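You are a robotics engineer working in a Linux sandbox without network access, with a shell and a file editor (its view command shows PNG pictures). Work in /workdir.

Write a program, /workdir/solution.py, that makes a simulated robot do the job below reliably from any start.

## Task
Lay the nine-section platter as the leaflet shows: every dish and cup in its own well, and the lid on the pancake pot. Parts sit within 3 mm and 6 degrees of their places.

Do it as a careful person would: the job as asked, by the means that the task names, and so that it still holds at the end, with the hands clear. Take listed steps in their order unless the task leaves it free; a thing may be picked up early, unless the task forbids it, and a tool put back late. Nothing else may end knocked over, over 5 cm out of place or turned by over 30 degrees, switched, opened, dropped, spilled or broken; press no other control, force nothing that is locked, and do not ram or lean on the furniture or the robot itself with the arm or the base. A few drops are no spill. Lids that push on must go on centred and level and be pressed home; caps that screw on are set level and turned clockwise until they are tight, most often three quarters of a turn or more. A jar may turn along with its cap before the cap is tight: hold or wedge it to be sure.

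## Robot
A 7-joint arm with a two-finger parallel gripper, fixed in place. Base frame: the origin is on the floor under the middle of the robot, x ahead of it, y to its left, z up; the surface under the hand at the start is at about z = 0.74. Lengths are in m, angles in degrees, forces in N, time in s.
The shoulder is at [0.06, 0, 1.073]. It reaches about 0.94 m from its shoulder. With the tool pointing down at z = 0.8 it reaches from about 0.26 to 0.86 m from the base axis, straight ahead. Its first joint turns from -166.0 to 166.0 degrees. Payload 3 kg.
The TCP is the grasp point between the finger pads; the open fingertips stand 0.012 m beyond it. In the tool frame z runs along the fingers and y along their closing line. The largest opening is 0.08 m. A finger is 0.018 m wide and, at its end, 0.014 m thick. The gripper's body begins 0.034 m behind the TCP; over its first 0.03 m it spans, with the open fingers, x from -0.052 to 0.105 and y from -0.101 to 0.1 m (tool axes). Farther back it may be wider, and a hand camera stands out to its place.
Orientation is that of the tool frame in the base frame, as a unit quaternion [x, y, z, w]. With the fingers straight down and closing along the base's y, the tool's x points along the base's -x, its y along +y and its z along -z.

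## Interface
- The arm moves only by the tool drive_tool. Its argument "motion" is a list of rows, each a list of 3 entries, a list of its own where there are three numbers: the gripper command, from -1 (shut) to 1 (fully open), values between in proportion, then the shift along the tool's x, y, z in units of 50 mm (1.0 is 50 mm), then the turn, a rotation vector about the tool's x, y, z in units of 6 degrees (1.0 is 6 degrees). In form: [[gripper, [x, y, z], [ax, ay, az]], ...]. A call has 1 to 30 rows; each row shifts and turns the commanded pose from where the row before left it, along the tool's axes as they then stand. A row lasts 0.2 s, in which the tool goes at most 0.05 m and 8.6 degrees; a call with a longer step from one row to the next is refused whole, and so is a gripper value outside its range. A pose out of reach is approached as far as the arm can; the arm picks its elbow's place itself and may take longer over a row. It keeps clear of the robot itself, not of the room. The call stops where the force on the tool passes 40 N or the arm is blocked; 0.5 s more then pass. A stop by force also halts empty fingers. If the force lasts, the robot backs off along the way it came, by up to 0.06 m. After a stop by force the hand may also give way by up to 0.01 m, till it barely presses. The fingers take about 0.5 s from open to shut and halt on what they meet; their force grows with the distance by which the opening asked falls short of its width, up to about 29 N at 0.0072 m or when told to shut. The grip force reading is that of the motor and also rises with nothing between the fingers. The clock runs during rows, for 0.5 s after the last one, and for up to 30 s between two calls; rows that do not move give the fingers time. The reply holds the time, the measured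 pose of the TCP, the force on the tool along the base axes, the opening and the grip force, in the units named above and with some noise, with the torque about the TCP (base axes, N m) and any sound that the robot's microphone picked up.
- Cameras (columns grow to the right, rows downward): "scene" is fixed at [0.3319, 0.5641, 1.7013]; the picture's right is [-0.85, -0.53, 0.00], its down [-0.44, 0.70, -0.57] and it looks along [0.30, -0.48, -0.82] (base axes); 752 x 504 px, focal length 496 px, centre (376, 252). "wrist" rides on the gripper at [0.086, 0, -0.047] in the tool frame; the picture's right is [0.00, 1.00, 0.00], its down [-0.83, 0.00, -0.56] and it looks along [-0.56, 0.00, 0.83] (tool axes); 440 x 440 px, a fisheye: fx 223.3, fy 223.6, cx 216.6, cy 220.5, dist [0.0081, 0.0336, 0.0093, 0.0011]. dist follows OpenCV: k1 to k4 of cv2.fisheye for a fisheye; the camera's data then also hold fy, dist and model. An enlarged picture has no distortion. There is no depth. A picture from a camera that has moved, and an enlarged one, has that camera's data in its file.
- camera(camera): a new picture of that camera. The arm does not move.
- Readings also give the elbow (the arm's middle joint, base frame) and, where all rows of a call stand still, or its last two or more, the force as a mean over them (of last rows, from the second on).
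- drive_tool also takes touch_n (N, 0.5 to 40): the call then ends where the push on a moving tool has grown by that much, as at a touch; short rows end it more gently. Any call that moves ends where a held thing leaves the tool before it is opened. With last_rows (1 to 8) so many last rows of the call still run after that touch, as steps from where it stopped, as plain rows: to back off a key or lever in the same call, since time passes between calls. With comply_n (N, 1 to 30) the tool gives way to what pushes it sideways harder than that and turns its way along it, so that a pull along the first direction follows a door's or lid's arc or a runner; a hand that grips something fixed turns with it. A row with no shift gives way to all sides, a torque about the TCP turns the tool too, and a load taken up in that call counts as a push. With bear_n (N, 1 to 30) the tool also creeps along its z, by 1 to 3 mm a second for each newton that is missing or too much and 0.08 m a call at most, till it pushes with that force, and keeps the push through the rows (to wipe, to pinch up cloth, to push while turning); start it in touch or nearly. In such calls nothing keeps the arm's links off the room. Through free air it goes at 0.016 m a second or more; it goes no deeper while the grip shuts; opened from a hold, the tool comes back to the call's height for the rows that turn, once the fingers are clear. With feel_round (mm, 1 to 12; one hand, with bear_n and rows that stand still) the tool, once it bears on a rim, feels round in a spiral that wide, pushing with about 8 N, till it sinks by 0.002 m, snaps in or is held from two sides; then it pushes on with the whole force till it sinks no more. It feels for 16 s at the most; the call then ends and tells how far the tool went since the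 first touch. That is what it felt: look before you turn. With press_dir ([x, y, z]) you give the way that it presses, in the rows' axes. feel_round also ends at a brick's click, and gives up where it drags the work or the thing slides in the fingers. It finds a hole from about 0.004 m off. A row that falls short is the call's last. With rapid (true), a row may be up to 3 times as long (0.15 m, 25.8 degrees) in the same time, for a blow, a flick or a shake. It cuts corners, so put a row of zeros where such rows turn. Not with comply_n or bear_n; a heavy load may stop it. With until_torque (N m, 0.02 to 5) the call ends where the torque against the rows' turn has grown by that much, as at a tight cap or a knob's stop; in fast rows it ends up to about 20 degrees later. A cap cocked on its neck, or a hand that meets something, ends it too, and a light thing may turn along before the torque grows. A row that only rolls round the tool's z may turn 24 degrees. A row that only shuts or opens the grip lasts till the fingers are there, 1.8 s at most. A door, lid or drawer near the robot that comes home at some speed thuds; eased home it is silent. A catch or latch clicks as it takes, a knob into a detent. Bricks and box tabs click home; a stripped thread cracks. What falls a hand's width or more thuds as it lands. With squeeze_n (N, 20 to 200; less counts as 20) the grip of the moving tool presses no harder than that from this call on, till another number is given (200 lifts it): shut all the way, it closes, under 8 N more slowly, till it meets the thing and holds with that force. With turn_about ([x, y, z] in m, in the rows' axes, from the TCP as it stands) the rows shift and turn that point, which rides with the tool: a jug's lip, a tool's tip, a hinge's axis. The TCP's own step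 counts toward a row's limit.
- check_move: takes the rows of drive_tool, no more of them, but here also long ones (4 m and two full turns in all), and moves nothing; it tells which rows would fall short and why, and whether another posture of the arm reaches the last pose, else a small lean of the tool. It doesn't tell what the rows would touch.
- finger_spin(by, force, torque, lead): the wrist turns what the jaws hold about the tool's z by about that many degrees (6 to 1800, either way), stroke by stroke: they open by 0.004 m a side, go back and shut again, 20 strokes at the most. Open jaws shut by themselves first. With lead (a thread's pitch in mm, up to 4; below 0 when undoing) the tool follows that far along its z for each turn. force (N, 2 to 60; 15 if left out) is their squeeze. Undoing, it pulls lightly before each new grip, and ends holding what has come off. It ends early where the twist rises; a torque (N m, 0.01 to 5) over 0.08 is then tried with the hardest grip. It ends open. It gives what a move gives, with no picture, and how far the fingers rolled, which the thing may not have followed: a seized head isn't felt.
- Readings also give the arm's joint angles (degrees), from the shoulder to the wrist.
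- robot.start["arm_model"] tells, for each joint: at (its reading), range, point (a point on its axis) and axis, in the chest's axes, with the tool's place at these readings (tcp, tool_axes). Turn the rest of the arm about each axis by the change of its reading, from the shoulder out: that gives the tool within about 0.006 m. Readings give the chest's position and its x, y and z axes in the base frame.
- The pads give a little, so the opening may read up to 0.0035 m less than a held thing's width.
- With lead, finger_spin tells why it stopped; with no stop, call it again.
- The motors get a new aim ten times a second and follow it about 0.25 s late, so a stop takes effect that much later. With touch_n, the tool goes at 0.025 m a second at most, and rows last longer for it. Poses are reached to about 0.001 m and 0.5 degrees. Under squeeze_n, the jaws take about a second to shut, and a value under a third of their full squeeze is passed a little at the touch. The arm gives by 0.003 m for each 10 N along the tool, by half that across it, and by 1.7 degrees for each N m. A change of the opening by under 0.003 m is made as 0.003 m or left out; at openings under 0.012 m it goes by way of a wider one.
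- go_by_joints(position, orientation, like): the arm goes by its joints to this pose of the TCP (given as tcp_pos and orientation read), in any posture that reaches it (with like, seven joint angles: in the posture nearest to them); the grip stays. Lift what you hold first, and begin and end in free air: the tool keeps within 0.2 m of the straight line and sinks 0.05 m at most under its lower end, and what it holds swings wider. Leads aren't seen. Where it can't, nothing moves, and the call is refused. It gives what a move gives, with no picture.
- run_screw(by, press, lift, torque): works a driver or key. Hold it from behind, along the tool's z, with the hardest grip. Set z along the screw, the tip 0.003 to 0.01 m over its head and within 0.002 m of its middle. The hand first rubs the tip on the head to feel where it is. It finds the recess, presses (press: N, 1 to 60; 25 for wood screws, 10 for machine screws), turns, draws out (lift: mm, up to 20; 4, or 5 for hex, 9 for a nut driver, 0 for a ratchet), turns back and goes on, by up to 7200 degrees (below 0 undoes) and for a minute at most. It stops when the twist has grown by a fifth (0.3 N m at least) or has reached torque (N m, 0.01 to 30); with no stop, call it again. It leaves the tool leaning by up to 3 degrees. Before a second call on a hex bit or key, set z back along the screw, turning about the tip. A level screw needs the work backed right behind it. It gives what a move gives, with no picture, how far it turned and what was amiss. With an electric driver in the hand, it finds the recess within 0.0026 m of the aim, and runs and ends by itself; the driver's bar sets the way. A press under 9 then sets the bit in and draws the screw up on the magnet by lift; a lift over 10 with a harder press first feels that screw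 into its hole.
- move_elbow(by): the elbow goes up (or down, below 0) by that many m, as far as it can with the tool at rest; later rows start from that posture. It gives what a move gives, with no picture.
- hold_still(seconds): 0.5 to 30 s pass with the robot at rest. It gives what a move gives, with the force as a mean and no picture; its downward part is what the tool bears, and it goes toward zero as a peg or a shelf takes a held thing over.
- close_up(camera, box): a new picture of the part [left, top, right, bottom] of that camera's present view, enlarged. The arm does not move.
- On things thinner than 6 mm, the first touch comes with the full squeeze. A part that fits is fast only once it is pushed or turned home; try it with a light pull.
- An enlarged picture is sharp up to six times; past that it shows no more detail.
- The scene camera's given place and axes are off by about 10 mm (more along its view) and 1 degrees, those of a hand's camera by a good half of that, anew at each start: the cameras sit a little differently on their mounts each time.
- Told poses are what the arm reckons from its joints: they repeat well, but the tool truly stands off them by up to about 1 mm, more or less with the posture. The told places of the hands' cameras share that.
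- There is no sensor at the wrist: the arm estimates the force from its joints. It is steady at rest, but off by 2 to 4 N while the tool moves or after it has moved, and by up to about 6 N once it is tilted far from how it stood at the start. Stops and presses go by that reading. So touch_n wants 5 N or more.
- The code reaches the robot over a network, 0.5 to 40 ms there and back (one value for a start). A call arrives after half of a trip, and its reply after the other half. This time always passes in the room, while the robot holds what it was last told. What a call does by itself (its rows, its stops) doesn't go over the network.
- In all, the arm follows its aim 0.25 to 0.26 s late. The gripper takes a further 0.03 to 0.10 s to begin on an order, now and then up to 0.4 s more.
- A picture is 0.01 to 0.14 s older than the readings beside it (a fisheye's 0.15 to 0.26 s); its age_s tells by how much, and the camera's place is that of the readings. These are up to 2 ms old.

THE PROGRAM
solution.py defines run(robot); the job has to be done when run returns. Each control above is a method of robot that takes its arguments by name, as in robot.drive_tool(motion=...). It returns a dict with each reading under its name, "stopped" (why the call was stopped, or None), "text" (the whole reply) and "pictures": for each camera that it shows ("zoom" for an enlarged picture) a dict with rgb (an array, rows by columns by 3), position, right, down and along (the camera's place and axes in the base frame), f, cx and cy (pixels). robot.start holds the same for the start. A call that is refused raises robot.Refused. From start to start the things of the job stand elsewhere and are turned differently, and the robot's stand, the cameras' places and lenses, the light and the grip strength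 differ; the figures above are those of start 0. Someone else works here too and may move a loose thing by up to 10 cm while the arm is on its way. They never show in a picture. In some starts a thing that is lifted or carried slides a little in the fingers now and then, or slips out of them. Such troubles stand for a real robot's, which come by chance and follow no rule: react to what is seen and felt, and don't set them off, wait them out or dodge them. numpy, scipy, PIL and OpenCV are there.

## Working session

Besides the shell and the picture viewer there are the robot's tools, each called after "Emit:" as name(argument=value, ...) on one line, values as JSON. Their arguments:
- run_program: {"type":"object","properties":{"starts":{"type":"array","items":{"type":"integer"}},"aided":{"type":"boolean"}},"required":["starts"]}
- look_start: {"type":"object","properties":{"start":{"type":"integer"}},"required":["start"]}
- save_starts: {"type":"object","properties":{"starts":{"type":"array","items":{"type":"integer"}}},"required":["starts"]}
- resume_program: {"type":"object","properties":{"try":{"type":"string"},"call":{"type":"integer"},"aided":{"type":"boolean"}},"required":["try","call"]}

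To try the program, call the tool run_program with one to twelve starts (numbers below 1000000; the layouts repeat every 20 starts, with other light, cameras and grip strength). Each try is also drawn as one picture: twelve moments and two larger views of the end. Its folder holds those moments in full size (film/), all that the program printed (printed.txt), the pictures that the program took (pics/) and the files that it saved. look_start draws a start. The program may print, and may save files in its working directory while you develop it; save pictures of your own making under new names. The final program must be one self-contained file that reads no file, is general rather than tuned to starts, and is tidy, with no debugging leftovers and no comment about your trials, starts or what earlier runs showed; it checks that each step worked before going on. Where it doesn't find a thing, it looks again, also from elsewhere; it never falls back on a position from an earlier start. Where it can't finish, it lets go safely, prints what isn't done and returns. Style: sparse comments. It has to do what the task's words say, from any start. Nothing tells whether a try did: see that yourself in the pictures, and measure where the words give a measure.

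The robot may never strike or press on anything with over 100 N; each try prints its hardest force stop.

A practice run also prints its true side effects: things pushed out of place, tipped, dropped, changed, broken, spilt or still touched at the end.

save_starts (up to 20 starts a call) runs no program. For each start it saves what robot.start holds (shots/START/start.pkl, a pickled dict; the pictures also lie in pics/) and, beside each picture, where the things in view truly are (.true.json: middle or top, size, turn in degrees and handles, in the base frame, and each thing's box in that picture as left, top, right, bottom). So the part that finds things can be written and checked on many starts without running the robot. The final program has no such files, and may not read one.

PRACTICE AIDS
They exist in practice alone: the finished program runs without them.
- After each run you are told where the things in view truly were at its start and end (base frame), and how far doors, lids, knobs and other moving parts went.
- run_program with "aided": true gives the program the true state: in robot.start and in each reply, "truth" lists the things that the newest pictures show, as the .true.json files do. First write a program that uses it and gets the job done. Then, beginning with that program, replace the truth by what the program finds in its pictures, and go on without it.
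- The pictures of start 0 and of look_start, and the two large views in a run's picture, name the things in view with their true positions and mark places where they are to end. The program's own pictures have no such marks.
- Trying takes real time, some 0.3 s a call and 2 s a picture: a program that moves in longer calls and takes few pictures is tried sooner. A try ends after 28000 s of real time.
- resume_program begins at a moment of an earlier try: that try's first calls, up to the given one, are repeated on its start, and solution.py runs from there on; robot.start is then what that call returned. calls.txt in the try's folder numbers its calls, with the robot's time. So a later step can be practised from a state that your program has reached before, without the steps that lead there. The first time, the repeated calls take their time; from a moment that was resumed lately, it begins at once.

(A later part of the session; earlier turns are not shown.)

View /workdir/runs/020_start48/film.png

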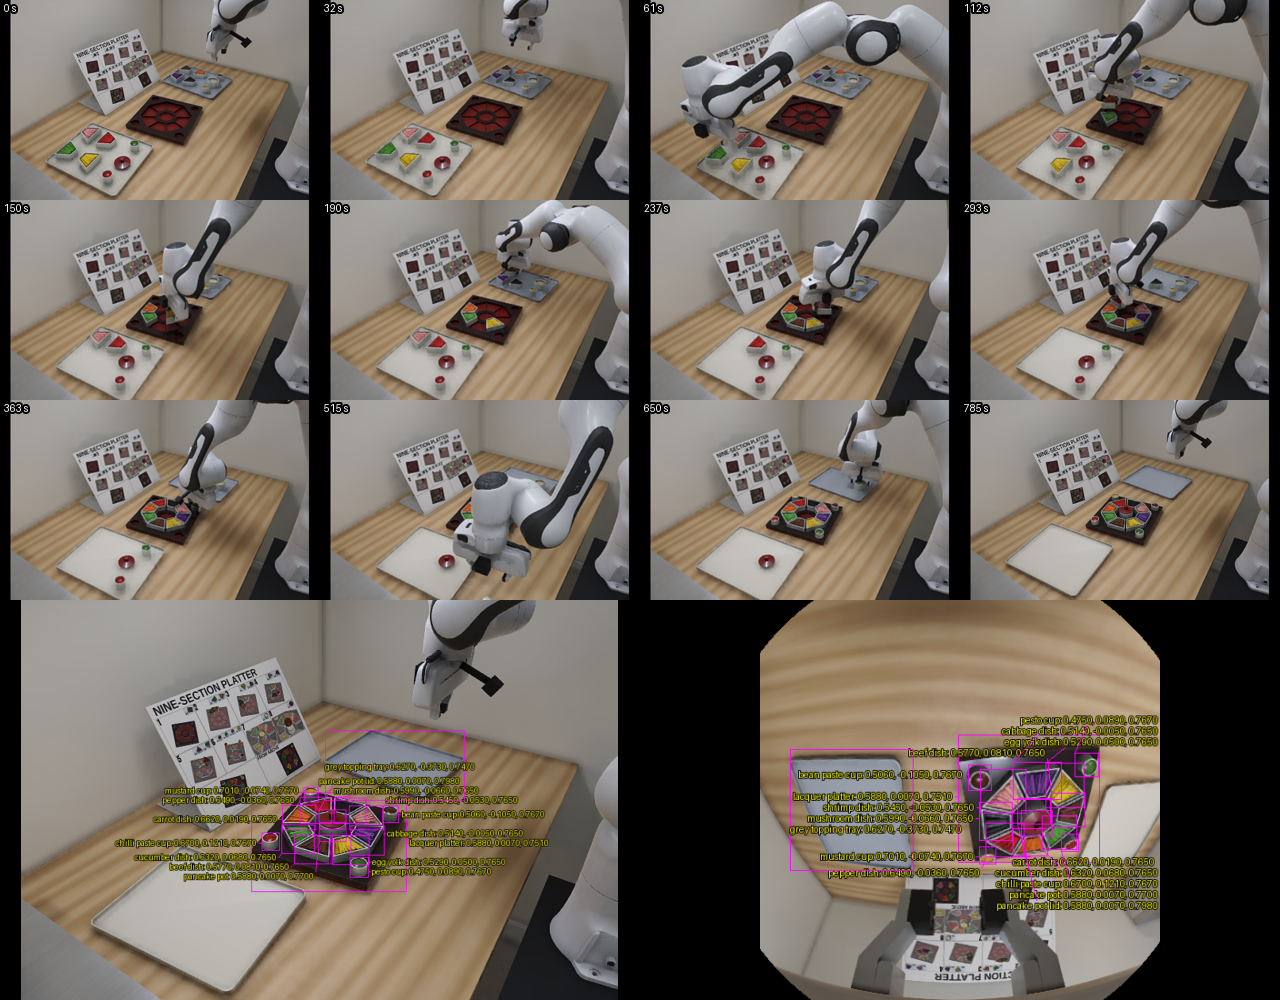

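Emit:
run_program(starts=[52,53,54,55,56,57,58,59])

```text
start 52: the program ran to its end; ended at 508 s after 281 calls; force stops 0; side effects: none; picture: runs/021_start52/film.png
truly, at the start (base frame, m): lacquer platter middle [0.608, 0.075, 0.751], turned -70.0 degrees; carrot dish middle [0.648, -0.329, 0.759], turned -88.0 degrees; cucumber dish middle [0.735, 0.461, 0.759], turned -90.0 degrees; beef dish middle [0.74, -0.327, 0.759], turned -88.0 degrees; egg yolk dish middle [0.643, 0.461, 0.759], turned 90.0 degrees; cabbage dish middle [0.736, -0.217, 0.759], turned 92.0 degrees; shrimp dish middle [0.735, 0.351, 0.759], turned 90.0 degrees; mushroom dish middle [0.644, -0.22, 0.759], turned -88.0 degrees; pepper dish middle [0.643, 0.351, 0.759], turned -90.0 degrees; mustard cup middle [0.539, -0.198, 0.761], turned 2.0 degrees; chilli paste cup middle [0.538, 0.486, 0.761], turned 0.0 degrees; pesto cup middle [0.538, 0.326, 0.761], turned 0.0 degrees; bean paste cup middle [0.543, -0.357, 0.761], turned 2.0 degrees; pancake pot middle [0.541, -0.278, 0.764], turned 2.0 degrees; pancake pot lid middle [0.538, 0.406, 0.759], turned 0.0 degrees; cream topping tray middle [0.633, 0.406, 0.747], turned -90.0 degrees
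truly, at the end (base frame, m): lacquer platter middle [0.608, 0.075, 0.751], turned -70.0 degrees; carrot dish middle [0.677, 0.102, 0.765], turned -70.0 degrees; cucumber dish middle [0.639, 0.144, 0.765], turned -24.0 degrees; beef dish middle [0.583, 0.145, 0.765], turned 20.0 degrees; egg yolk dish middle [0.54, 0.107, 0.765], turned 65.0 degrees; cabbage dish middle [0.537, 0.05, 0.765], turned 110.0 degrees; shrimp dish middle [0.576, 0.008, 0.765], turned 155.0 degrees; mushroom dish middle [0.633, 0.005, 0.765], turned -160.0 degrees; pepper dish middle [0.676, 0.045, 0.765], turned -115.0 degrees; mustard cup middle [0.734, 0.017, 0.767], turned -68.0 degrees; chilli paste cup middle [0.666, 0.202, 0.767], turned -40.0 degrees; pesto cup middle [0.482, 0.135, 0.767], turned -146.0 degrees; bean paste cup middle [0.549, -0.051, 0.767], turned -23.0 degrees; pancake pot middle [0.608, 0.076, 0.77], turned 112.0 degrees; pancake pot lid middle [0.608, 0.075, 0.798], turned -38.0 degrees; cream topping tray middle [0.632, 0.406, 0.747], turned -90.0 degrees
The platter is laid.

start 53: the program ran to its end; ended at 550 s after 292 calls; force stops 0; side effects: none; picture: runs/021_start53/film.png
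truly, at the start (base frame, m): lacquer platter middle [0.593, 0.129, 0.751], turned 148.0 degrees; carrot dish middle [0.653, -0.281, 0.759], turned -90.0 degrees; cucumber dish middle [0.757, 0.526, 0.759], turned -88.0 degrees; beef dish middle [0.745, -0.281, 0.759], turned -90.0 degrees; egg yolk dish middle [0.665, 0.522, 0.759], turned 92.0 degrees; cabbage dish middle [0.745, -0.171, 0.759], turned 90.0 degrees; shrimp dish middle [0.762, 0.416, 0.759], turned 92.0 degrees; mushroom dish middle [0.653, -0.171, 0.759], turned -90.0 degrees; pepper dish middle [0.67, 0.412, 0.759], turned -88.0 degrees; mustard cup middle [0.548, -0.146, 0.761], turned 0.0 degrees; chilli paste cup middle [0.559, 0.543, 0.761], turned 2.0 degrees; pesto cup middle [0.566, 0.383, 0.761], turned 2.0 degrees; bean paste cup middle [0.548, -0.306, 0.761], turned 0.0 degrees; pancake pot middle [0.548, -0.226, 0.764], turned 0.0 degrees; pancake pot lid middle [0.563, 0.463, 0.759], turned 2.0 degrees; platter leaflet middle [0.914, -0.023, 0.873], turned -91.0 degrees
truly, at the end (base frame, m): lacquer platter middle [0.593, 0.129, 0.751], turned 148.0 degrees; carrot dish middle [0.657, 0.09, 0.765], turned -122.0 degrees; cucumber dish middle [0.665, 0.145, 0.765], turned -77.0 degrees; beef dish middle [0.632, 0.193, 0.765], turned -32.0 degrees; egg yolk dish middle [0.576, 0.202, 0.765], turned 12.0 degrees; cabbage dish middle [0.53, 0.168, 0.765], turned 58.0 degrees; shrimp dish middle [0.519, 0.111, 0.765], turned 103.0 degrees; mushroom dish middle [0.554, 0.065, 0.765], turned 148.0 degrees; pepper dish middle [0.61, 0.055, 0.765], turned -167.0 degrees; mustard cup middle [0.624, -0.007, 0.767], turned -17.0 degrees; chilli paste cup middle [0.728, 0.161, 0.767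], turned -89.0 degrees; pesto cup middle [0.561, 0.264, 0.767], turned -135.0 degrees; bean paste cup middle [0.457, 0.097, 0.767], turned -63.0 degrees; pancake pot middle [0.593, 0.129, 0.77], turned 118.0 degrees; pancake pot lid middle [0.592, 0.129, 0.798], turned -30.0 degrees; platter leaflet middle [0.914, -0.023, 0.873], turned -91.0 degrees
bean paste cup: it slipped out of the fingers
The platter is laid.

start 54: the program ran to its end; ended at 509 s after 281 calls; force stops 0; side effects: none; picture: runs/021_start54/film.png
truly, at the start (base frame, m): lacquer platter middle [0.552, 0.043, 0.751], turned 23.0 degrees; carrot dish middle [0.653, -0.331, 0.759], turned -90.0 degrees; cucumber dish middle [0.759, 0.45, 0.759], turned -95.0 degrees; beef dish middle [0.745, -0.331, 0.759], turned -90.0 degrees; egg yolk dish middle [0.668, 0.458, 0.759], turned 85.0 degrees; cabbage dish middle [0.745, -0.221, 0.759], turned 90.0 degrees; shrimp dish middle [0.75, 0.341, 0.759], turned 85.0 degrees; mushroom dish middle [0.653, -0.221, 0.759], turned -90.0 degrees; pepper dish middle [0.658, 0.348, 0.759], turned -95.0 degrees; mustard cup middle [0.548, -0.196, 0.761], turned 0.0 degrees; chilli paste cup middle [0.565, 0.492, 0.761], turned -5.0 degrees; pesto cup middle [0.552, 0.332, 0.761], turned -5.0 degrees; bean paste cup middle [0.548, -0.356, 0.761], turned 0.0 degrees; pancake pot middle [0.548, -0.276, 0.764], turned 0.0 degrees; pancake pot lid middle [0.558, 0.412, 0.759], turned -5.0 degrees; grey topping tray middle [0.643, -0.276, 0.747], turned -90.0 degrees
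truly, at the end (base frame, m): lacquer platter middle [0.552, 0.043, 0.751], turned 23.0 degrees; carrot dish middle [0.621, 0.071, 0.765], turned -68.0 degrees; cucumber dish middle [0.581, 0.112, 0.765], turned -22.0 degrees; beef dish middle [0.524, 0.111, 0.765], turned 23.0 degrees; egg yolk dish middle [0.484, 0.071, 0.765], turned 68.0 degrees; cabbage dish middle [0.484, 0.013, 0.765], turned 112.0 degrees; shrimp dish middle [0.524, -0.027, 0.765], turned 157.0 degrees; mushroom dish middle [0.58, -0.027, 0.765], turned -157.0 degrees; pepper dish middle [0.621, 0.014, 0.765], turned -112.0 degrees; mustard cup middle [0.681, -0.011, 0.767], turned -82.0 degrees; chilli paste cup middle [0.605, 0.171, 0.767], turned -42.0 degrees; pesto cup middle [0.423, 0.096, 0.767], turned -147.0 degrees; bean paste cup middle [0.499, -0.087, 0.767], turned -37.0 degrees; pancake pot middle [0.553, 0.043, 0.77], turned 22.0 degrees; pancake pot lid middle [0.552, 0.043, 0.798], turned -43.0 degrees; grey topping tray middle [0.643, -0.276, 0.747], turned -90.0 degrees
The platter is laid.

start 55: the program ran to its end; ended at 546 s after 303 calls; force stops 0; side effects: none; picture: runs/021_start55/film.png
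truly, at the start (base frame, m): lacquer platter middle [0.609, -0.025, 0.751], turned 31.0 degrees; carrot dish middle [0.703, -0.431, 0.759], turned -90.0 degrees; cucumber dish middle [0.791, 0.363, 0.759], turned -90.0 degrees; beef dish middle [0.795, -0.431, 0.759], turned -90.0 degrees; egg yolk dish middle [0.699, 0.363, 0.759], turned 90.0 degrees; cabbage dish middle [0.795, -0.321, 0.759], turned 90.0 degrees; shrimp dish middle [0.791, 0.253, 0.759], turned 90.0 degrees; mushroom dish middle [0.703, -0.321, 0.759], turned -90.0 degrees; pepper dish middle [0.699, 0.253, 0.759], turned -90.0 degrees; mustard cup middle [0.598, -0.296, 0.761], turned 0.0 degrees; chilli paste cup middle [0.594, 0.387, 0.761], turned 0.0 degrees; pesto cup middle [0.594, 0.227, 0.761], turned 0.0 degrees; bean paste cup middle [0.598, -0.456, 0.761], turned 0.0 degrees; pancake pot middle [0.598, -0.376, 0.764], turned 0.0 degrees; pancake pot lid middle [0.594, 0.307, 0.759], turned 0.0 degrees; cream topping tray middle [0.689, 0.308, 0.747], turned -90.0 degrees
truly, at the end (base frame, m): lacquer platter middle [0.609, -0.025, 0.751], turned 31.0 degrees; carrot dish middle [0.673, 0.014, 0.765], turned -59.0 degrees; cucumber dish middle [0.626, 0.048, 0.765], turned -13.0 degrees; beef dish middle [0.57, 0.039, 0.765], turned 31.0 degrees; egg yolk dish middle [0.536, -0.007, 0.765], turned 76.0 degrees; cabbage dish middle [0.544, -0.063, 0.765], turned 121.0 degrees; shrimp dish middle [0.591, -0.097, 0.765], turned 166.0 degrees; mushroom dish middle [0.646, -0.088, 0.765], turned -149.0 degrees; pepper dish middle [0.681, -0.042, 0.765], turned -103.0 degrees; mustard cup middle [0.744, -0.057, 0.767], turned -70.0 degrees; chilli paste cup middle [0.64, 0.111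, 0.767], turned -27.0 degrees; pesto cup middle [0.472, 0.008, 0.767], turned -134.0 degrees; bean paste cup middle [0.576, -0.161, 0.767], turned -28.0 degrees; pancake pot middle [0.609, -0.025, 0.77], turned -13.0 degrees; pancake pot lid middle [0.609, -0.024, 0.798], turned -31.0 degrees; cream topping tray middle [0.689, 0.308, 0.747], turned -90.0 degrees
The platter is laid.

start 56: the program ran to its end; ended at 539 s after 293 calls; force stops 0; side effects: none; picture: runs/021_start56/film.png
truly, at the start (base frame, m): lacquer platter middle [0.646, 0.094, 0.751], turned 13.0 degrees; carrot dish middle [0.653, -0.331, 0.759], turned -90.0 degrees; cucumber dish middle [0.767, 0.455, 0.759], turned -91.0 degrees; beef dish middle [0.745, -0.331, 0.759], turned -90.0 degrees; egg yolk dish middle [0.675, 0.456, 0.759], turned 89.0 degrees; cabbage dish middle [0.745, -0.221, 0.759], turned 90.0 degrees; shrimp dish middle [0.766, 0.345, 0.759], turned 89.0 degrees; mushroom dish middle [0.653, -0.221, 0.759], turned -90.0 degrees; pepper dish middle [0.674, 0.346, 0.759], turned -91.0 degrees; mustard cup middle [0.548, -0.196, 0.761], turned 0.0 degrees; chilli paste cup middle [0.57, 0.482, 0.761], turned -1.0 degrees; pesto cup middle [0.569, 0.322, 0.761], turned -1.0 degrees; bean paste cup middle [0.548, -0.356, 0.761], turned 0.0 degrees; pancake pot middle [0.548, -0.276, 0.764], turned 0.0 degrees; pancake pot lid middle [0.569, 0.402, 0.759], turned -1.0 degrees; grey topping tray middle [0.643, -0.276, 0.747], turned -90.0 degrees
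truly, at the end (base frame, m): lacquer platter middle [0.646, 0.094, 0.751], turned 13.0 degrees; carrot dish middle [0.719, 0.11, 0.765], turned -77.0 degrees; cucumber dish middle [0.685, 0.157, 0.765], turned -32.0 degrees; beef dish middle [0.628, 0.167, 0.765], turned 13.0 degrees; egg yolk dish middle [0.583, 0.133, 0.765], turned 58.0 degrees; cabbage dish middle [0.574, 0.077, 0.765], turned 103.0 degrees; shrimp dish middle [0.606, 0.03, 0.765], turned 148.0 degrees; mushroom dish middle [0.662, 0.021, 0.765], turned -167.0 degrees; pepper dish middle [0.709, 0.055, 0.765], turned -122.0 degrees; mustard cup middle [0.764, 0.02, 0.767], turned -76.0 degrees; chilli paste cup middle [0.719, 0.212, 0.767], turned -61.0 degrees; pesto cup middle [0.528, 0.168, 0.767], turned -151.0 degrees; bean paste cup middle [0.571, -0.025, 0.767], turned -31.0 degrees; pancake pot middle [0.646, 0.094, 0.77], turned 58.0 degrees; pancake pot lid middle [0.645, 0.094, 0.798], turned -32.0 degrees; grey topping tray middle [0.643, -0.276, 0.747], turned -90.0 degrees
cabbage dish: it is held askew and must be set down first
The platter is laid.

start 57: the program ran to its end; ended at 558 s after 303 calls; force stops 0; side effects: none; picture: runs/021_start57/film.png
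truly, at the start (base frame, m): lacquer platter middle [0.638, -0.017, 0.751], turned -85.0 degrees; carrot dish middle [0.653, -0.381, 0.759], turned -90.0 degrees; cucumber dish middle [0.768, 0.404, 0.759], turned -94.0 degrees; beef dish middle [0.745, -0.381, 0.759], turned -90.0 degrees; egg yolk dish middle [0.676, 0.41, 0.759], turned 86.0 degrees; cabbage dish middle [0.745, -0.271, 0.759], turned 90.0 degrees; shrimp dish middle [0.761, 0.294, 0.759], turned 86.0 degrees; mushroom dish middle [0.653, -0.271, 0.759], turned -90.0 degrees; pepper dish middle [0.669, 0.3, 0.759], turned -94.0 degrees; mustard cup middle [0.548, -0.246, 0.761], turned 0.0 degrees; chilli paste cup middle [0.573, 0.441, 0.761], turned -4.0 degrees; pesto cup middle [0.563, 0.282, 0.761], turned -4.0 degrees; bean paste cup middle [0.548, -0.406, 0.761], turned 0.0 degrees; pancake pot middle [0.548, -0.326, 0.764], turned 0.0 degrees; pancake pot lid middle [0.568, 0.361, 0.759], turned -4.0 degrees
truly, at the end (base frame, m): lacquer platter middle [0.638, -0.017, 0.751], turned -85.0 degrees; carrot dish middle [0.713, -0.01, 0.765], turned -86.0 degrees; cucumber dish middle [0.686, 0.041, 0.765], turned -40.0 degrees; beef dish middle [0.633, 0.058, 0.765], turned 4.0 degrees; egg yolk dish middle [0.582, 0.032, 0.765], turned 49.0 degrees; cabbage dish middle [0.563, -0.022, 0.765], turned 94.0 degrees; shrimp dish middle [0.59, -0.073, 0.765], turned 139.0 degrees; mushroom dish middle [0.643, -0.092, 0.765], turned -175.0 degrees; pepper dish middle [0.695, -0.066, 0.765], turned -130.0 degrees; mustard cup middle [0.744, -0.107, 0.767], turned 35.0 degrees; chilli paste cup middle [0.728, 0.09, 0.767], turned -74.0 degrees; pesto cup middle [0.531, 0.074, 0.767],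 turned -164.0 degrees; bean paste cup middle [0.547, -0.123, 0.767], turned -40.0 degrees; pancake pot middle [0.638, -0.017, 0.77], turned 50.0 degrees; pancake pot lid middle [0.638, -0.017, 0.798], turned -44.0 degrees
truly, parts that move: rice cooker heat dial turns from 210 (shut) to 0 (open) degrees: 210 at the start, 210 to 210 on the way, 210 at the end
The platter is laid.

start 58: the program ran to its end; ended at 577 s after 305 calls; force stops 0; side effects: none; picture: runs/021_start58/film.png
truly, at the start (base frame, m): lacquer platter middle [0.644, -0.018, 0.751], turned -79.0 degrees; carrot dish middle [0.653, -0.381, 0.759], turned -90.0 degrees; cucumber dish middle [0.735, 0.413, 0.759], turned -92.0 degrees; beef dish middle [0.745, -0.381, 0.759], turned -90.0 degrees; egg yolk dish middle [0.643, 0.415, 0.759], turned 88.0 degrees; cabbage dish middle [0.745, -0.271, 0.759], turned 90.0 degrees; shrimp dish middle [0.732, 0.303, 0.759], turned 88.0 degrees; mushroom dish middle [0.653, -0.271, 0.759], turned -90.0 degrees; pepper dish middle [0.64, 0.306, 0.759], turned -92.0 degrees; mustard cup middle [0.548, -0.246, 0.761], turned 0.0 degrees; chilli paste cup middle [0.539, 0.443, 0.761], turned -2.0 degrees; pesto cup middle [0.534, 0.283, 0.761], turned -2.0 degrees; bean paste cup middle [0.548, -0.406, 0.761], turned 0.0 degrees; pancake pot middle [0.548, -0.326, 0.764], turned 0.0 degrees; pancake pot lid middle [0.536, 0.363, 0.759], turned -2.0 degrees
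truly, at the end (base frame, m): lacquer platter middle [0.644, -0.018, 0.751], turned -79.0 degrees; carrot dish middle [0.717, -0.004, 0.765], turned -79.0 degrees; cucumber dish middle [0.686, 0.044, 0.765], turned -34.0 degrees; beef dish middle [0.631, 0.056, 0.765], turned 10.0 degrees; egg yolk dish middle [0.583, 0.024, 0.765], turned 56.0 degrees; cabbage dish middle [0.571, -0.032, 0.765], turned 101.0 degrees; shrimp dish middle [0.602, -0.079, 0.765], turned 146.0 degrees; mushroom dish middle [0.658, -0.091, 0.765], turned -169.0 degrees; pepper dish middle [0.706, -0.06, 0.765], turned -124.0 degrees; mustard cup middle [0.76, -0.096, 0.767], turned 39.0 degrees; chilli paste cup middle [0.721, 0.098, 0.767], turned -82.0 degrees; pesto cup middle [0.529, 0.06, 0.767], turned -157.0 degrees; bean paste cup middle [0.566, -0.133, 0.767], turned -5.0 degrees; pancake pot middle [0.644, -0.018, 0.77], turned 55.0 degrees; pancake pot lid middle [0.645, -0.018, 0.798], turned -35.0 degrees
The platter is laid.

start 59: the program ran to its end; ended at 641 s after 329 calls; force stops 0; side effects: none; picture: runs/021_start59/film.png
truly, at the start (base frame, m): lacquer platter middle [0.628, 0.186, 0.751], turned -91.0 degrees; carrot dish middle [0.643, -0.23, 0.759], turned -92.0 degrees; cucumber dish middle [0.751, 0.555, 0.759], turned -92.0 degrees; beef dish middle [0.735, -0.233, 0.759], turned -92.0 degrees; egg yolk dish middle [0.659, 0.559, 0.759], turned 88.0 degrees; cabbage dish middle [0.738, -0.124, 0.759], turned 88.0 degrees; shrimp dish middle [0.747, 0.445, 0.759], turned 88.0 degrees; mushroom dish middle [0.646, -0.12, 0.759], turned -92.0 degrees; pepper dish middle [0.655, 0.449, 0.759], turned -92.0 degrees; mustard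 cup middle [0.542, -0.092, 0.761], turned -2.0 degrees; chilli paste cup middle [0.556, 0.588, 0.761], turned -2.0 degrees; pesto cup middle [0.549, 0.428, 0.761], turned -2.0 degrees; bean paste cup middle [0.537, -0.252, 0.761], turned -2.0 degrees; pancake pot middle [0.54, -0.172, 0.764], turned -2.0 degrees; pancake pot lid middle [0.552, 0.508, 0.759], turned -2.0 degrees; grey topping tray middle [0.635, -0.175, 0.747], turned -92.0 degrees
truly, at the end (base frame, m): lacquer platter middle [0.628, 0.186, 0.751], turned -91.0 degrees; carrot dish middle [0.702, 0.185, 0.765], turned -91.0 degrees; cucumber dish middle [0.68, 0.237, 0.765], turned -46.0 degrees; beef dish middle [0.63, 0.261, 0.765], turned -1.0 degrees; egg yolk dish middle [0.577, 0.239, 0.765], turned 44.0 degrees; cabbage dish middle [0.553, 0.187, 0.765], turned 89.0 degrees; shrimp dish middle [0.574, 0.134, 0.765], turned 134.0 degrees; mushroom dish middle [0.626, 0.111, 0.765], turned 179.0 degrees; pepper dish middle [0.68, 0.132, 0.765], turned -136.0 degrees; mustard cup middle [0.724, 0.085, 0.767], turned 43.0 degrees; chilli paste cup middle [0.727, 0.283, 0.767], turned -132.0 degrees; pesto cup middle [0.531, 0.286, 0.767], turned 178.0 degrees; bean paste cup middle [0.527, 0.089, 0.767], turned -18.0 degrees; pancake pot middle [0.627, 0.186, 0.77], turned -137.0 degrees; pancake pot lid middle [0.628, 0.186, 0.798], turned -32.0 degrees; grey topping tray middle [0.635, -0.175, 0.747], turned -92.0 degrees
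chilli paste cup: it slipped out of the fingers
chilli paste cup: it is held askew and must be set down first
The platter is laid.
```

```bash
cd /workdir && ls runs/021_start59 runs/020_start40 | head -40; echo; cat runs/021_start59/printed.txt; ls dev; grep -l "truly" -r runs/021_start59 | head; for r in runs/020_* runs/021_*; do echo "$r: $(tr '\n' '|' < $r/printed.txt | cut -c1-400)"; done
```

```text
runs/020_start40:
calls.txt
film
film.png
pics
printed.txt
solution.py

runs/021_start59:
calls.txt
film
film.png
pics
printed.txt
solution.py

chilli paste cup: it slipped out of the fingers
chilli paste cup: it is held askew and must be set down first
The platter is laid.
ba.py
ba2.py
ba3.py
col.pkl
e1.py
e10.py
e11.py
e12.py
e13.py
e2.py
e3.py
e4.py
e5.py
e6.py
e7.py
e8.py
e9.py
ed.py
f.sh
fits.pkl
geo0.py
he0.pkl
hook.py
leafgeo.py
lib.py
m0.pkl
mont.py
o.png
t0.py
t1.py
t10.py
t11.py
t12.py
t13.py
t14.py
t15.py
t16.py
t17.py
t18.py
t19.py
t2.py
t20.py
t21.py
t22.py
t23.py
t24.py
t25.py
t26.py
t27.py
t28.py
t29.py
t3.py
t30.py
t31.py
t32.py
t33.py
t34.py
t35.py
t36.py
t37.py
t38.py
t39.py
t4.py
t40.py
t41.py
t5.py
t6.py
t7.py
t8.py
t9.py
v.py
x1.py
x2.py
x3.py
x4.py
x5.py
xcore.py
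runs/020_start40: mustard cup: it slipped out of the fingers|mustard cup: it is held askew and must be set down first|mustard cup: it is held askew and must be set down first|The platter is laid.|
runs/020_start41: The platter is laid.|
runs/020_start42: The platter is laid.|
runs/020_start43: lid: it slipped out of the fingers|The platter is laid.|
runs/020_start44: egg yolk dish: it slipped out of the fingers|pesto cup: it slipped out of the fingers|pesto cup: it is held askew and must be set down first|The platter is laid.|
runs/020_start45: bean paste cup: it slipped out of the fingers|bean paste cup: it slipped out of the fingers|The platter is laid.|
runs/020_start46: The platter is laid.|
runs/020_start47: carrot dish: it slipped out of the fingers|carrot dish: it slipped out of the fingers|egg yolk dish: it slipped out of the fingers|The platter is laid.|
runs/020_start48: chilli paste cup: it slipped out of the fingers|chilli paste cup: it is held askew and must be set down first|chilli paste cup: it is held askew and must be set down first|The platter is laid.|
runs/020_start49: The platter is laid.|
runs/020_start50: The platter is laid.|
runs/020_start51: shrimp dish: it slipped out of the fingers|The platter is laid.|
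runs/021_start52: The platter is laid.|
runs/021_start53: bean paste cup: it slipped out of the fingers|The platter is laid.|
runs/021_start54: The platter is laid.|
runs/021_start55: The platter is laid.|
runs/021_start56: cabbage dish: it is held askew and must be set down first|The platter is laid.|
runs/021_start57: The platter is laid.|
runs/021_start58: The platter is laid.|
runs/021_start59: chilli paste cup: it slipped out of the fingers|chilli paste cup: it is held askew and must be set down first|The platter is laid.|
```

View /workdir/runs/021_start59/film.png

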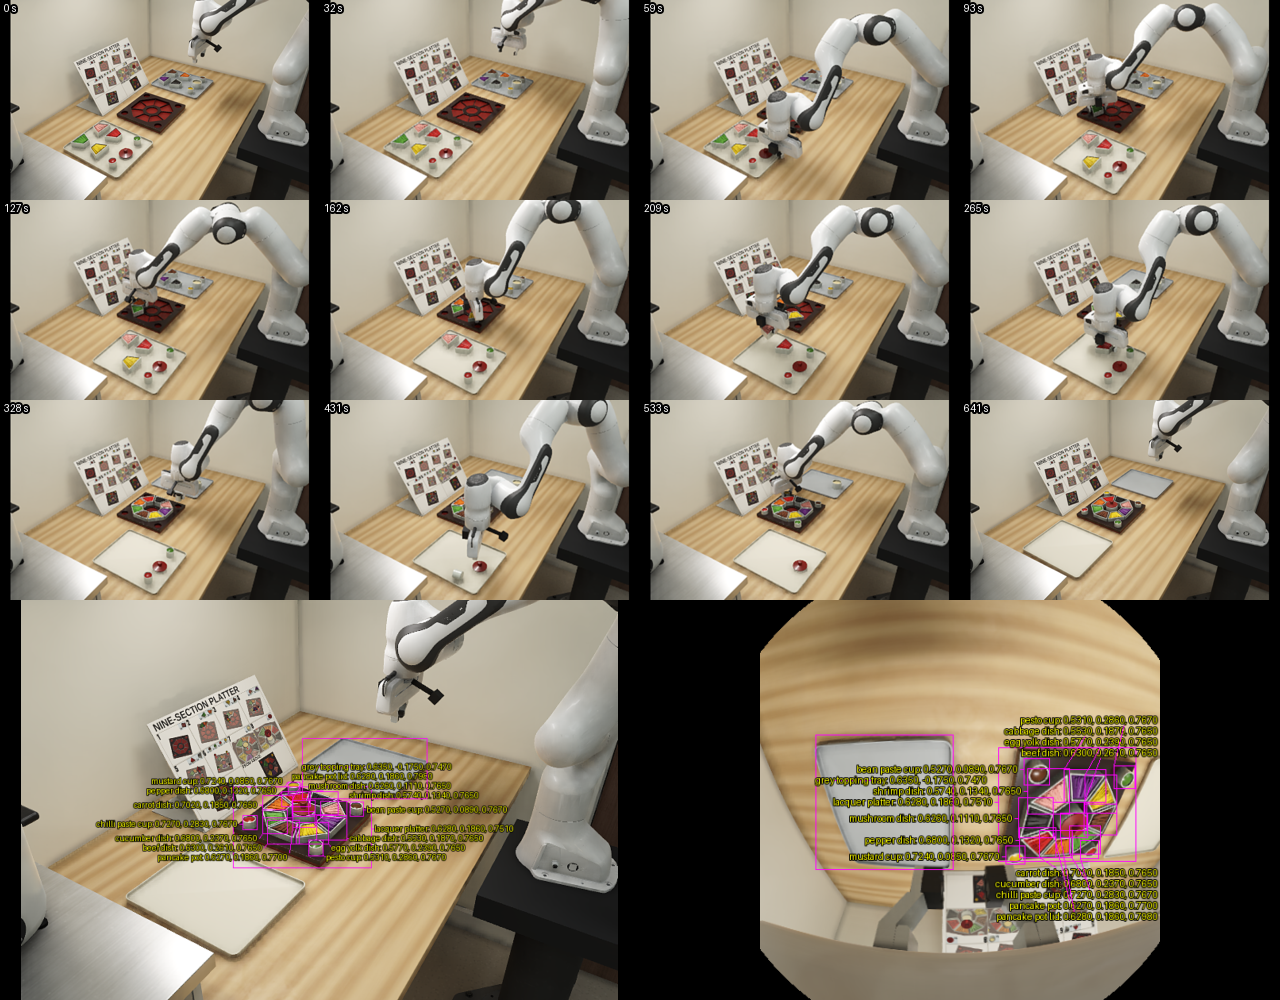

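```bash
cd /workdir && cat > dev/measure.py <<'E'
import numpy as np
# platter x,y,turn | 8 dishes x,y,turn | mustard, chilli, pesto, bean, pot, lid x,y   (mm, degrees)
D={
52:((608,75,-70),[(677,102,-70),(639,144,-24),(583,145,20),(540,107,65),(537,50,110),(576,8,155),(633,5,-160),(676,45,-115)],[(734,17),(666,202),(482,135),(549,-51),(608,76),(608,75)]),
53:((593,129,148),[(657,90,-122),(665,145,-77),(632,193,-32),(576,202,12),(530,168,58),(519,111,103),(554,65,148),(610,55,-167)],[(624,-7),(728,161),(561,264),(457,97),(593,129),(592,129)]),
54:((552,43,23),[(621,71,-68),(581,112,-22),(524,111,23),(484,71,68),(484,13,112),(524,-27,157),(580,-27,-157),(621,14,-112)],[(681,-11),(605,171),(423,96),(499,-87),(553,43),(552,43)]),
55:((609,-25,31),[(673,14,-59),(626,48,-13),(570,39,31),(536,-7,76),(544,-63,121),(591,-97,166),(646,-88,-149),(681,-42,-103)],[(744,-57),(640,111),(472,8),(576,-161),(609,-25),(609,-24)]),
56:((646,94,13),[(719,110,-77),(685,157,-32),(628,167,13),(583,133,58),(574,77,103),(606,30,148),(662,21,-167),(709,55,-122)],[(764,20),(719,212),(528,168),(571,-25),(646,94),(645,94)]),
57:((638,-17,-85),[(713,-10,-86),(686,41,-40),(633,58,4),(582,32,49),(563,-22,94),(590,-73,139),(643,-92,-175),(695,-66,-130)],[(744,-107),(728,90),(531,74),(547,-123),(638,-17),(638,-17)]),
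58:((644,-18,-79),[(717,-4,-79),(686,44,-34),(631,56,10),(583,24,56),(571,-32,101),(602,-79,146),(658,-91,-169),(706,-60,-124)],[(760,-96),(721,98),(529,60),(566,-133),(644,-18),(645,-18)]),
59:((628,186,-91),[(702,185,-91),(680,237,-46),(630,261,-1),(577,239,44),(553,187,89),(574,134,134),(626,111,179),(680,132,-136)],[(724,85),(727,283),(531,286),(527,89),(627,186),(628,186)])}
rd=np.mean([np.hypot(x-p[0],y-p[1]) for p,d,c in D.values() for x,y,_ in d])
rc=np.mean([np.hypot(x-p[0],y-p[1]) for p,d,c in D.values() for x,y in c[:4]])
print('radii',rd,rc)
u=lambda a:np.array([np.cos(np.radians(a)),np.sin(np.radians(a))])
for s,(p,d,c) in D.items():
    a=(p[2]+45)%90-45; o=np.array(p[:2])
    e=[np.linalg.norm(o+rd*u(a+45*i)-q[:2]) for i,q in enumerate(d)]
    t=[abs((q[2]-(a-90+45*i)+180)%360-180) for i,q in enumerate(d)]
    ec=[np.linalg.norm(o+rc*u(a-45+90*i)-q) for i,q in enumerate(c[:4])]+[np.linalg.norm(o-q) for q in c[4:]]
    print(s,'dishes %.1f mm %.0f deg; cups, pot, lid %.1f mm'%(max(e),max(t),max(ec)))
E
python3 dev/measure.py; cmp solution.py runs/021_start59/solution.py && cmp solution.py runs/020_start40/solution.py && echo same file
```

```text
radii 74.6452340436875 139.44615015573282
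52 dishes 1.9 mm 1 deg; cups, pot, lid 1.1 mm
53 dishes 1.8 mm 1 deg; cups, pot, lid 1.1 mm
54 dishes 1.7 mm 1 deg; cups, pot, lid 1.8 mm
55 dishes 1.7 mm 1 deg; cups, pot, lid 2.8 mm
56 dishes 1.2 mm 0 deg; cups, pot, lid 1.3 mm
57 dishes 1.6 mm 1 deg; cups, pot, lid 1.6 mm
58 dishes 1.4 mm 1 deg; cups, pot, lid 1.1 mm
59 dishes 1.9 mm 0 deg; cups, pot, lid 1.3 mm
same file
```

Emit:
look_start(start=53)

```text
t: 0.0
tcp_pos: [0.5557, 0.0473, 1.0891]
orientation: [0.0, 1.0, 0.0, -0.001]
wrist_force: [0.0, 0.0, 0.0]
moment: [0.0, 0.0, 0.0]
width: 0.08
grasp_force: 0.1
joint angles: [5.2, -9.2, 0.2, 126.4, 0.1, 62.9, 5.4]
elbow: [0.0912, 0.0029, 1.3981]
chest position: [-0.0001, -0.0001, 1.0729]
chest axes: [[1.0, 0.0, 0.0], [0.0, 1.0, 0.0], [0.0, 0.0, 1.0]]
pictures: runs/022_start53/pics/000_scene.png, runs/022_start53/pics/000_wrist.png
```

View /workdir/runs/022_start53/pics/000_scene.png

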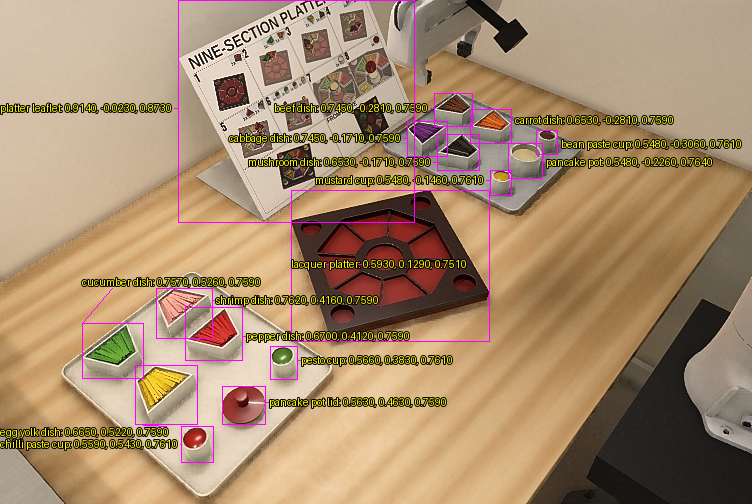

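```bash
cd /workdir && ls runs/022_start53/pics; cat runs/022_start53/pics/000_scene.json | head -c 1500; echo; sed -n 1,75p solution.py
```

```text
000_scene.json
000_scene.png
000_wrist.json
000_wrist.png
{"position": [0.1131, 0.7121, 1.5383], "right": [-0.7582, -0.652, 0.0], "down": [-0.4658, 0.5416, -0.6998], "along": [0.4563, -0.5306, -0.7144], "f": 672.2, "cx": 376.0, "cy": 252.0, "age_s": 0.089}
"""Lays the nine-section platter: eight dishes, four cups, the pancake pot and its lid."""
import contextlib
import functools
import itertools
from collections import namedtuple

import cv2
import numpy as np
from scipy.ndimage import gaussian_filter1d
from scipy.spatial.transform import Rotation

TABLE = 0.74
TRAY_FLOOR = TABLE + 0.004
WELL_FLOOR, LID_SEAT = 0.010, 0.033
DISH_RING, CUP_RING = 0.0747, 0.1402
CAMERA_OFFSET = 0.086
UP = np.array([0.0, 0.0, 1.0])


# Poses are 4 x 4 matrices; angles are in degrees.

def pose(at=(0, 0, 0), turn=(0, 0, 0)):
    m = np.eye(4)
    m[:3, :3] = Rotation.from_rotvec(turn, degrees=True).as_matrix()
    m[:3, 3] = at
    return m


def flat(x, y, z, yaw=0.0):
    return pose((x, y, z), (0, 0, yaw))


def inverse(m):
    return np.linalg.inv(m)


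def apply(m, points):
    return np.asarray(points) @ m[:3, :3].T + m[:3, 3]


def turn_of(m):
    return Rotation.from_matrix(m[:3, :3]).as_rotvec(degrees=True)


def yaw_of(m):
    return np.degrees(np.arctan2(m[1, 0], m[0, 0]))


def tilt_of(m):
    return np.degrees(np.arccos(np.clip(m[2, 2], -1, 1)))


def shifted(m, by):
    return pose(by) @ m


def at_height(m, z):
    return shifted(m, (0, 0, z - m[2, 3]))


def levelled(m, z=None):
    return flat(m[0, 3], m[1, 3], m[2, 3] if z is None else z, yaw_of(m))


def apart(a, b):
    return np.linalg.norm(a[:2, 3] - b[:2, 3])


def wrap(angle, period=360.0):
    return (angle + period / 2) % period - period / 2


def heading(angle):
    return np.array([np.cos(np.radians(angle)), np.sin(np.radians(angle)), 0.0])
```

```bash
cd /workdir && grep -n "PLAN\|ORDER\|quarter\|leaflet" solution.py; ls runs | head -30; find runs -name "*zoom*.png" | head -20; ls *.png dev/*.png 2>/dev/null
```

```text
329:        return cv2.remap(image, pixels[..., 0], pixels[..., 1], cv2.INTER_LINEAR, borderMode=cv2.BORDER_REPLICATE)
745:def leaflet(platter):
746:    """The leaflet's parts in the order of its steps; the top of its plan lies along the platter's x."""
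776:        self.parts = leaflet(self.platter)
936:        """How far the points stand out past the platter and trays, toward the leaflet and the walls."""
002_start1
003_start1
004_start0
005_start0
006_start1
006_start3
006_start4
007_start0
007_start3
008_start0
008_start3
009_start0
009_start4
010_start1
010_start10
010_start2
010_start3
010_start5
010_start7
011_start5
012_start0
012_start3
013_start3
014_start1
014_start7
015_start26
015_start28
015_start29
015_start31
015_start32
runs/006_start3/pics/020_zoom.png
runs/006_start1/pics/020_zoom.png
runs/003_start1/leaf4_zoom.png
runs/003_start1/leaf0_zoom.png
runs/003_start1/plat_zoom.png
runs/003_start1/wz_zoom.png
runs/003_start1/leaf1_zoom.png
runs/003_start1/leaf3_zoom.png
runs/003_start1/leaf2_zoom.png
runs/003_start1/tray_zoom.png
runs/003_start1/leaf_zoom.png
runs/003_start1/pics/011_zoom.png
runs/003_start1/pics/004_zoom.png
runs/003_start1/pics/008_zoom.png
runs/003_start1/pics/005_zoom.png
runs/003_start1/pics/007_zoom.png
runs/003_start1/pics/009_zoom.png
runs/003_start1/pics/001_zoom.png
runs/003_start1/pics/006_zoom.png
runs/003_start1/pics/003_zoom.png
dev/o.png
```

View /workdir/runs/003_start1/leaf_zoom.png

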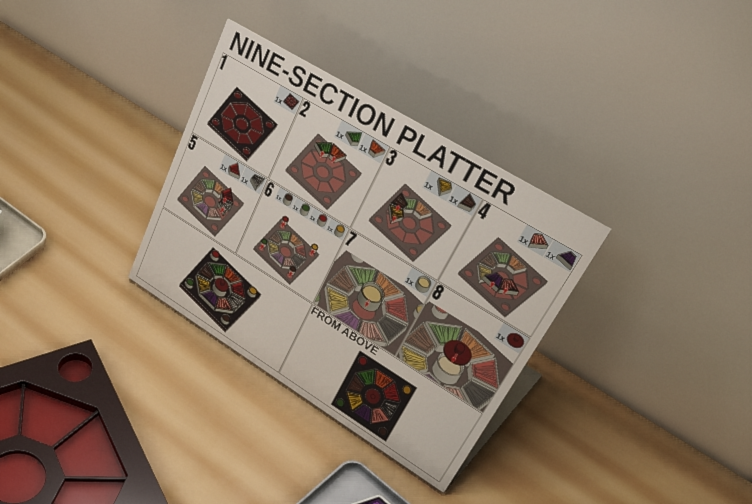

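View /workdir/runs/003_start1/plat_zoom.png

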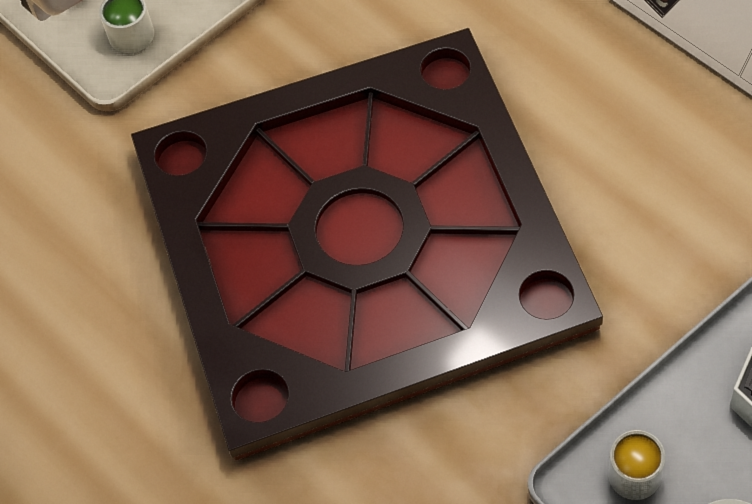

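```bash
cd /workdir && sed -n 740,785p solution.py
```

```text
        error = inverse(self.target) @ self.where
        turned = self.shape.period and abs(yaw_of(error)) > 5
        return self.seen and np.linalg.norm(error[:3, 3]) < 0.003 and tilt_of(error) < 3 and not turned


def leaflet(platter):
    """The leaflet's parts in the order of its steps; the top of its plan lies along the platter's x."""
    def part(name, shape, ring, angle, tint):
        return Thing(name, shape, platter, flat(0, 0, WELL_FLOOR, angle) @ pose((ring, 0, 0)), tint)

    pot = part("pancake pot", POT, 0.0, 0, (0.98, 0.91, 0.75))
    return [part("cucumber dish", DISH, DISH_RING, 45, (0.46, 0.75, 0.29)),
            part("carrot dish", DISH, DISH_RING, 0, (0.90, 0.46, 0.19)),
            part("egg yolk dish", DISH, DISH_RING, 135, (0.98, 0.84, 0.21)),
            part("beef dish", DISH, DISH_RING, 90, (0.45, 0.28, 0.23)),
            part("shrimp dish", DISH, DISH_RING, -135, (1.01, 0.74, 0.72)),
            part("cabbage dish", DISH, DISH_RING, 180, (0.41, 0.23, 0.48)),
            part("pepper dish", DISH, DISH_RING, -45, (0.81, 0.23, 0.22)),
            part("mushroom dish", DISH, DISH_RING, -90, (0.23, 0.22, 0.22)),
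            part("bean paste cup", CUP, CUP_RING, -135, (0.41, 0.25, 0.17)),
            part("pesto cup", CUP, CUP_RING, 135, (0.37, 0.58, 0.24)),
            part("chilli paste cup", CUP, CUP_RING, 45, (0.77, 0.19, 0.18)),
            part("mustard cup", CUP, CUP_RING, -45, (1.03, 0.84, 0.19)),
            pot,
            Thing("lid", LID, pot, pose((0, 0, LID_SEAT)), (0.80, 0.34, 0.32))]


def likeliest(things, tint):
    return None if tint is None else min(things, key=lambda thing: unlikeness(tint, thing.tint))


class Scene:
    """What stands where, as the pictures have shown it."""

    def __init__(self):
        self.platter = Thing("platter", PLATTER)
        self.parts = leaflet(self.platter)
        self.trays = []
        self.load = None

    def standing(self, but=None):
        return [part for part in self.parts if part.where is not None and part not in (but, self.load)]

    def blockers(self, but=None):
        return [part.solid for part in self.standing(but)]
```

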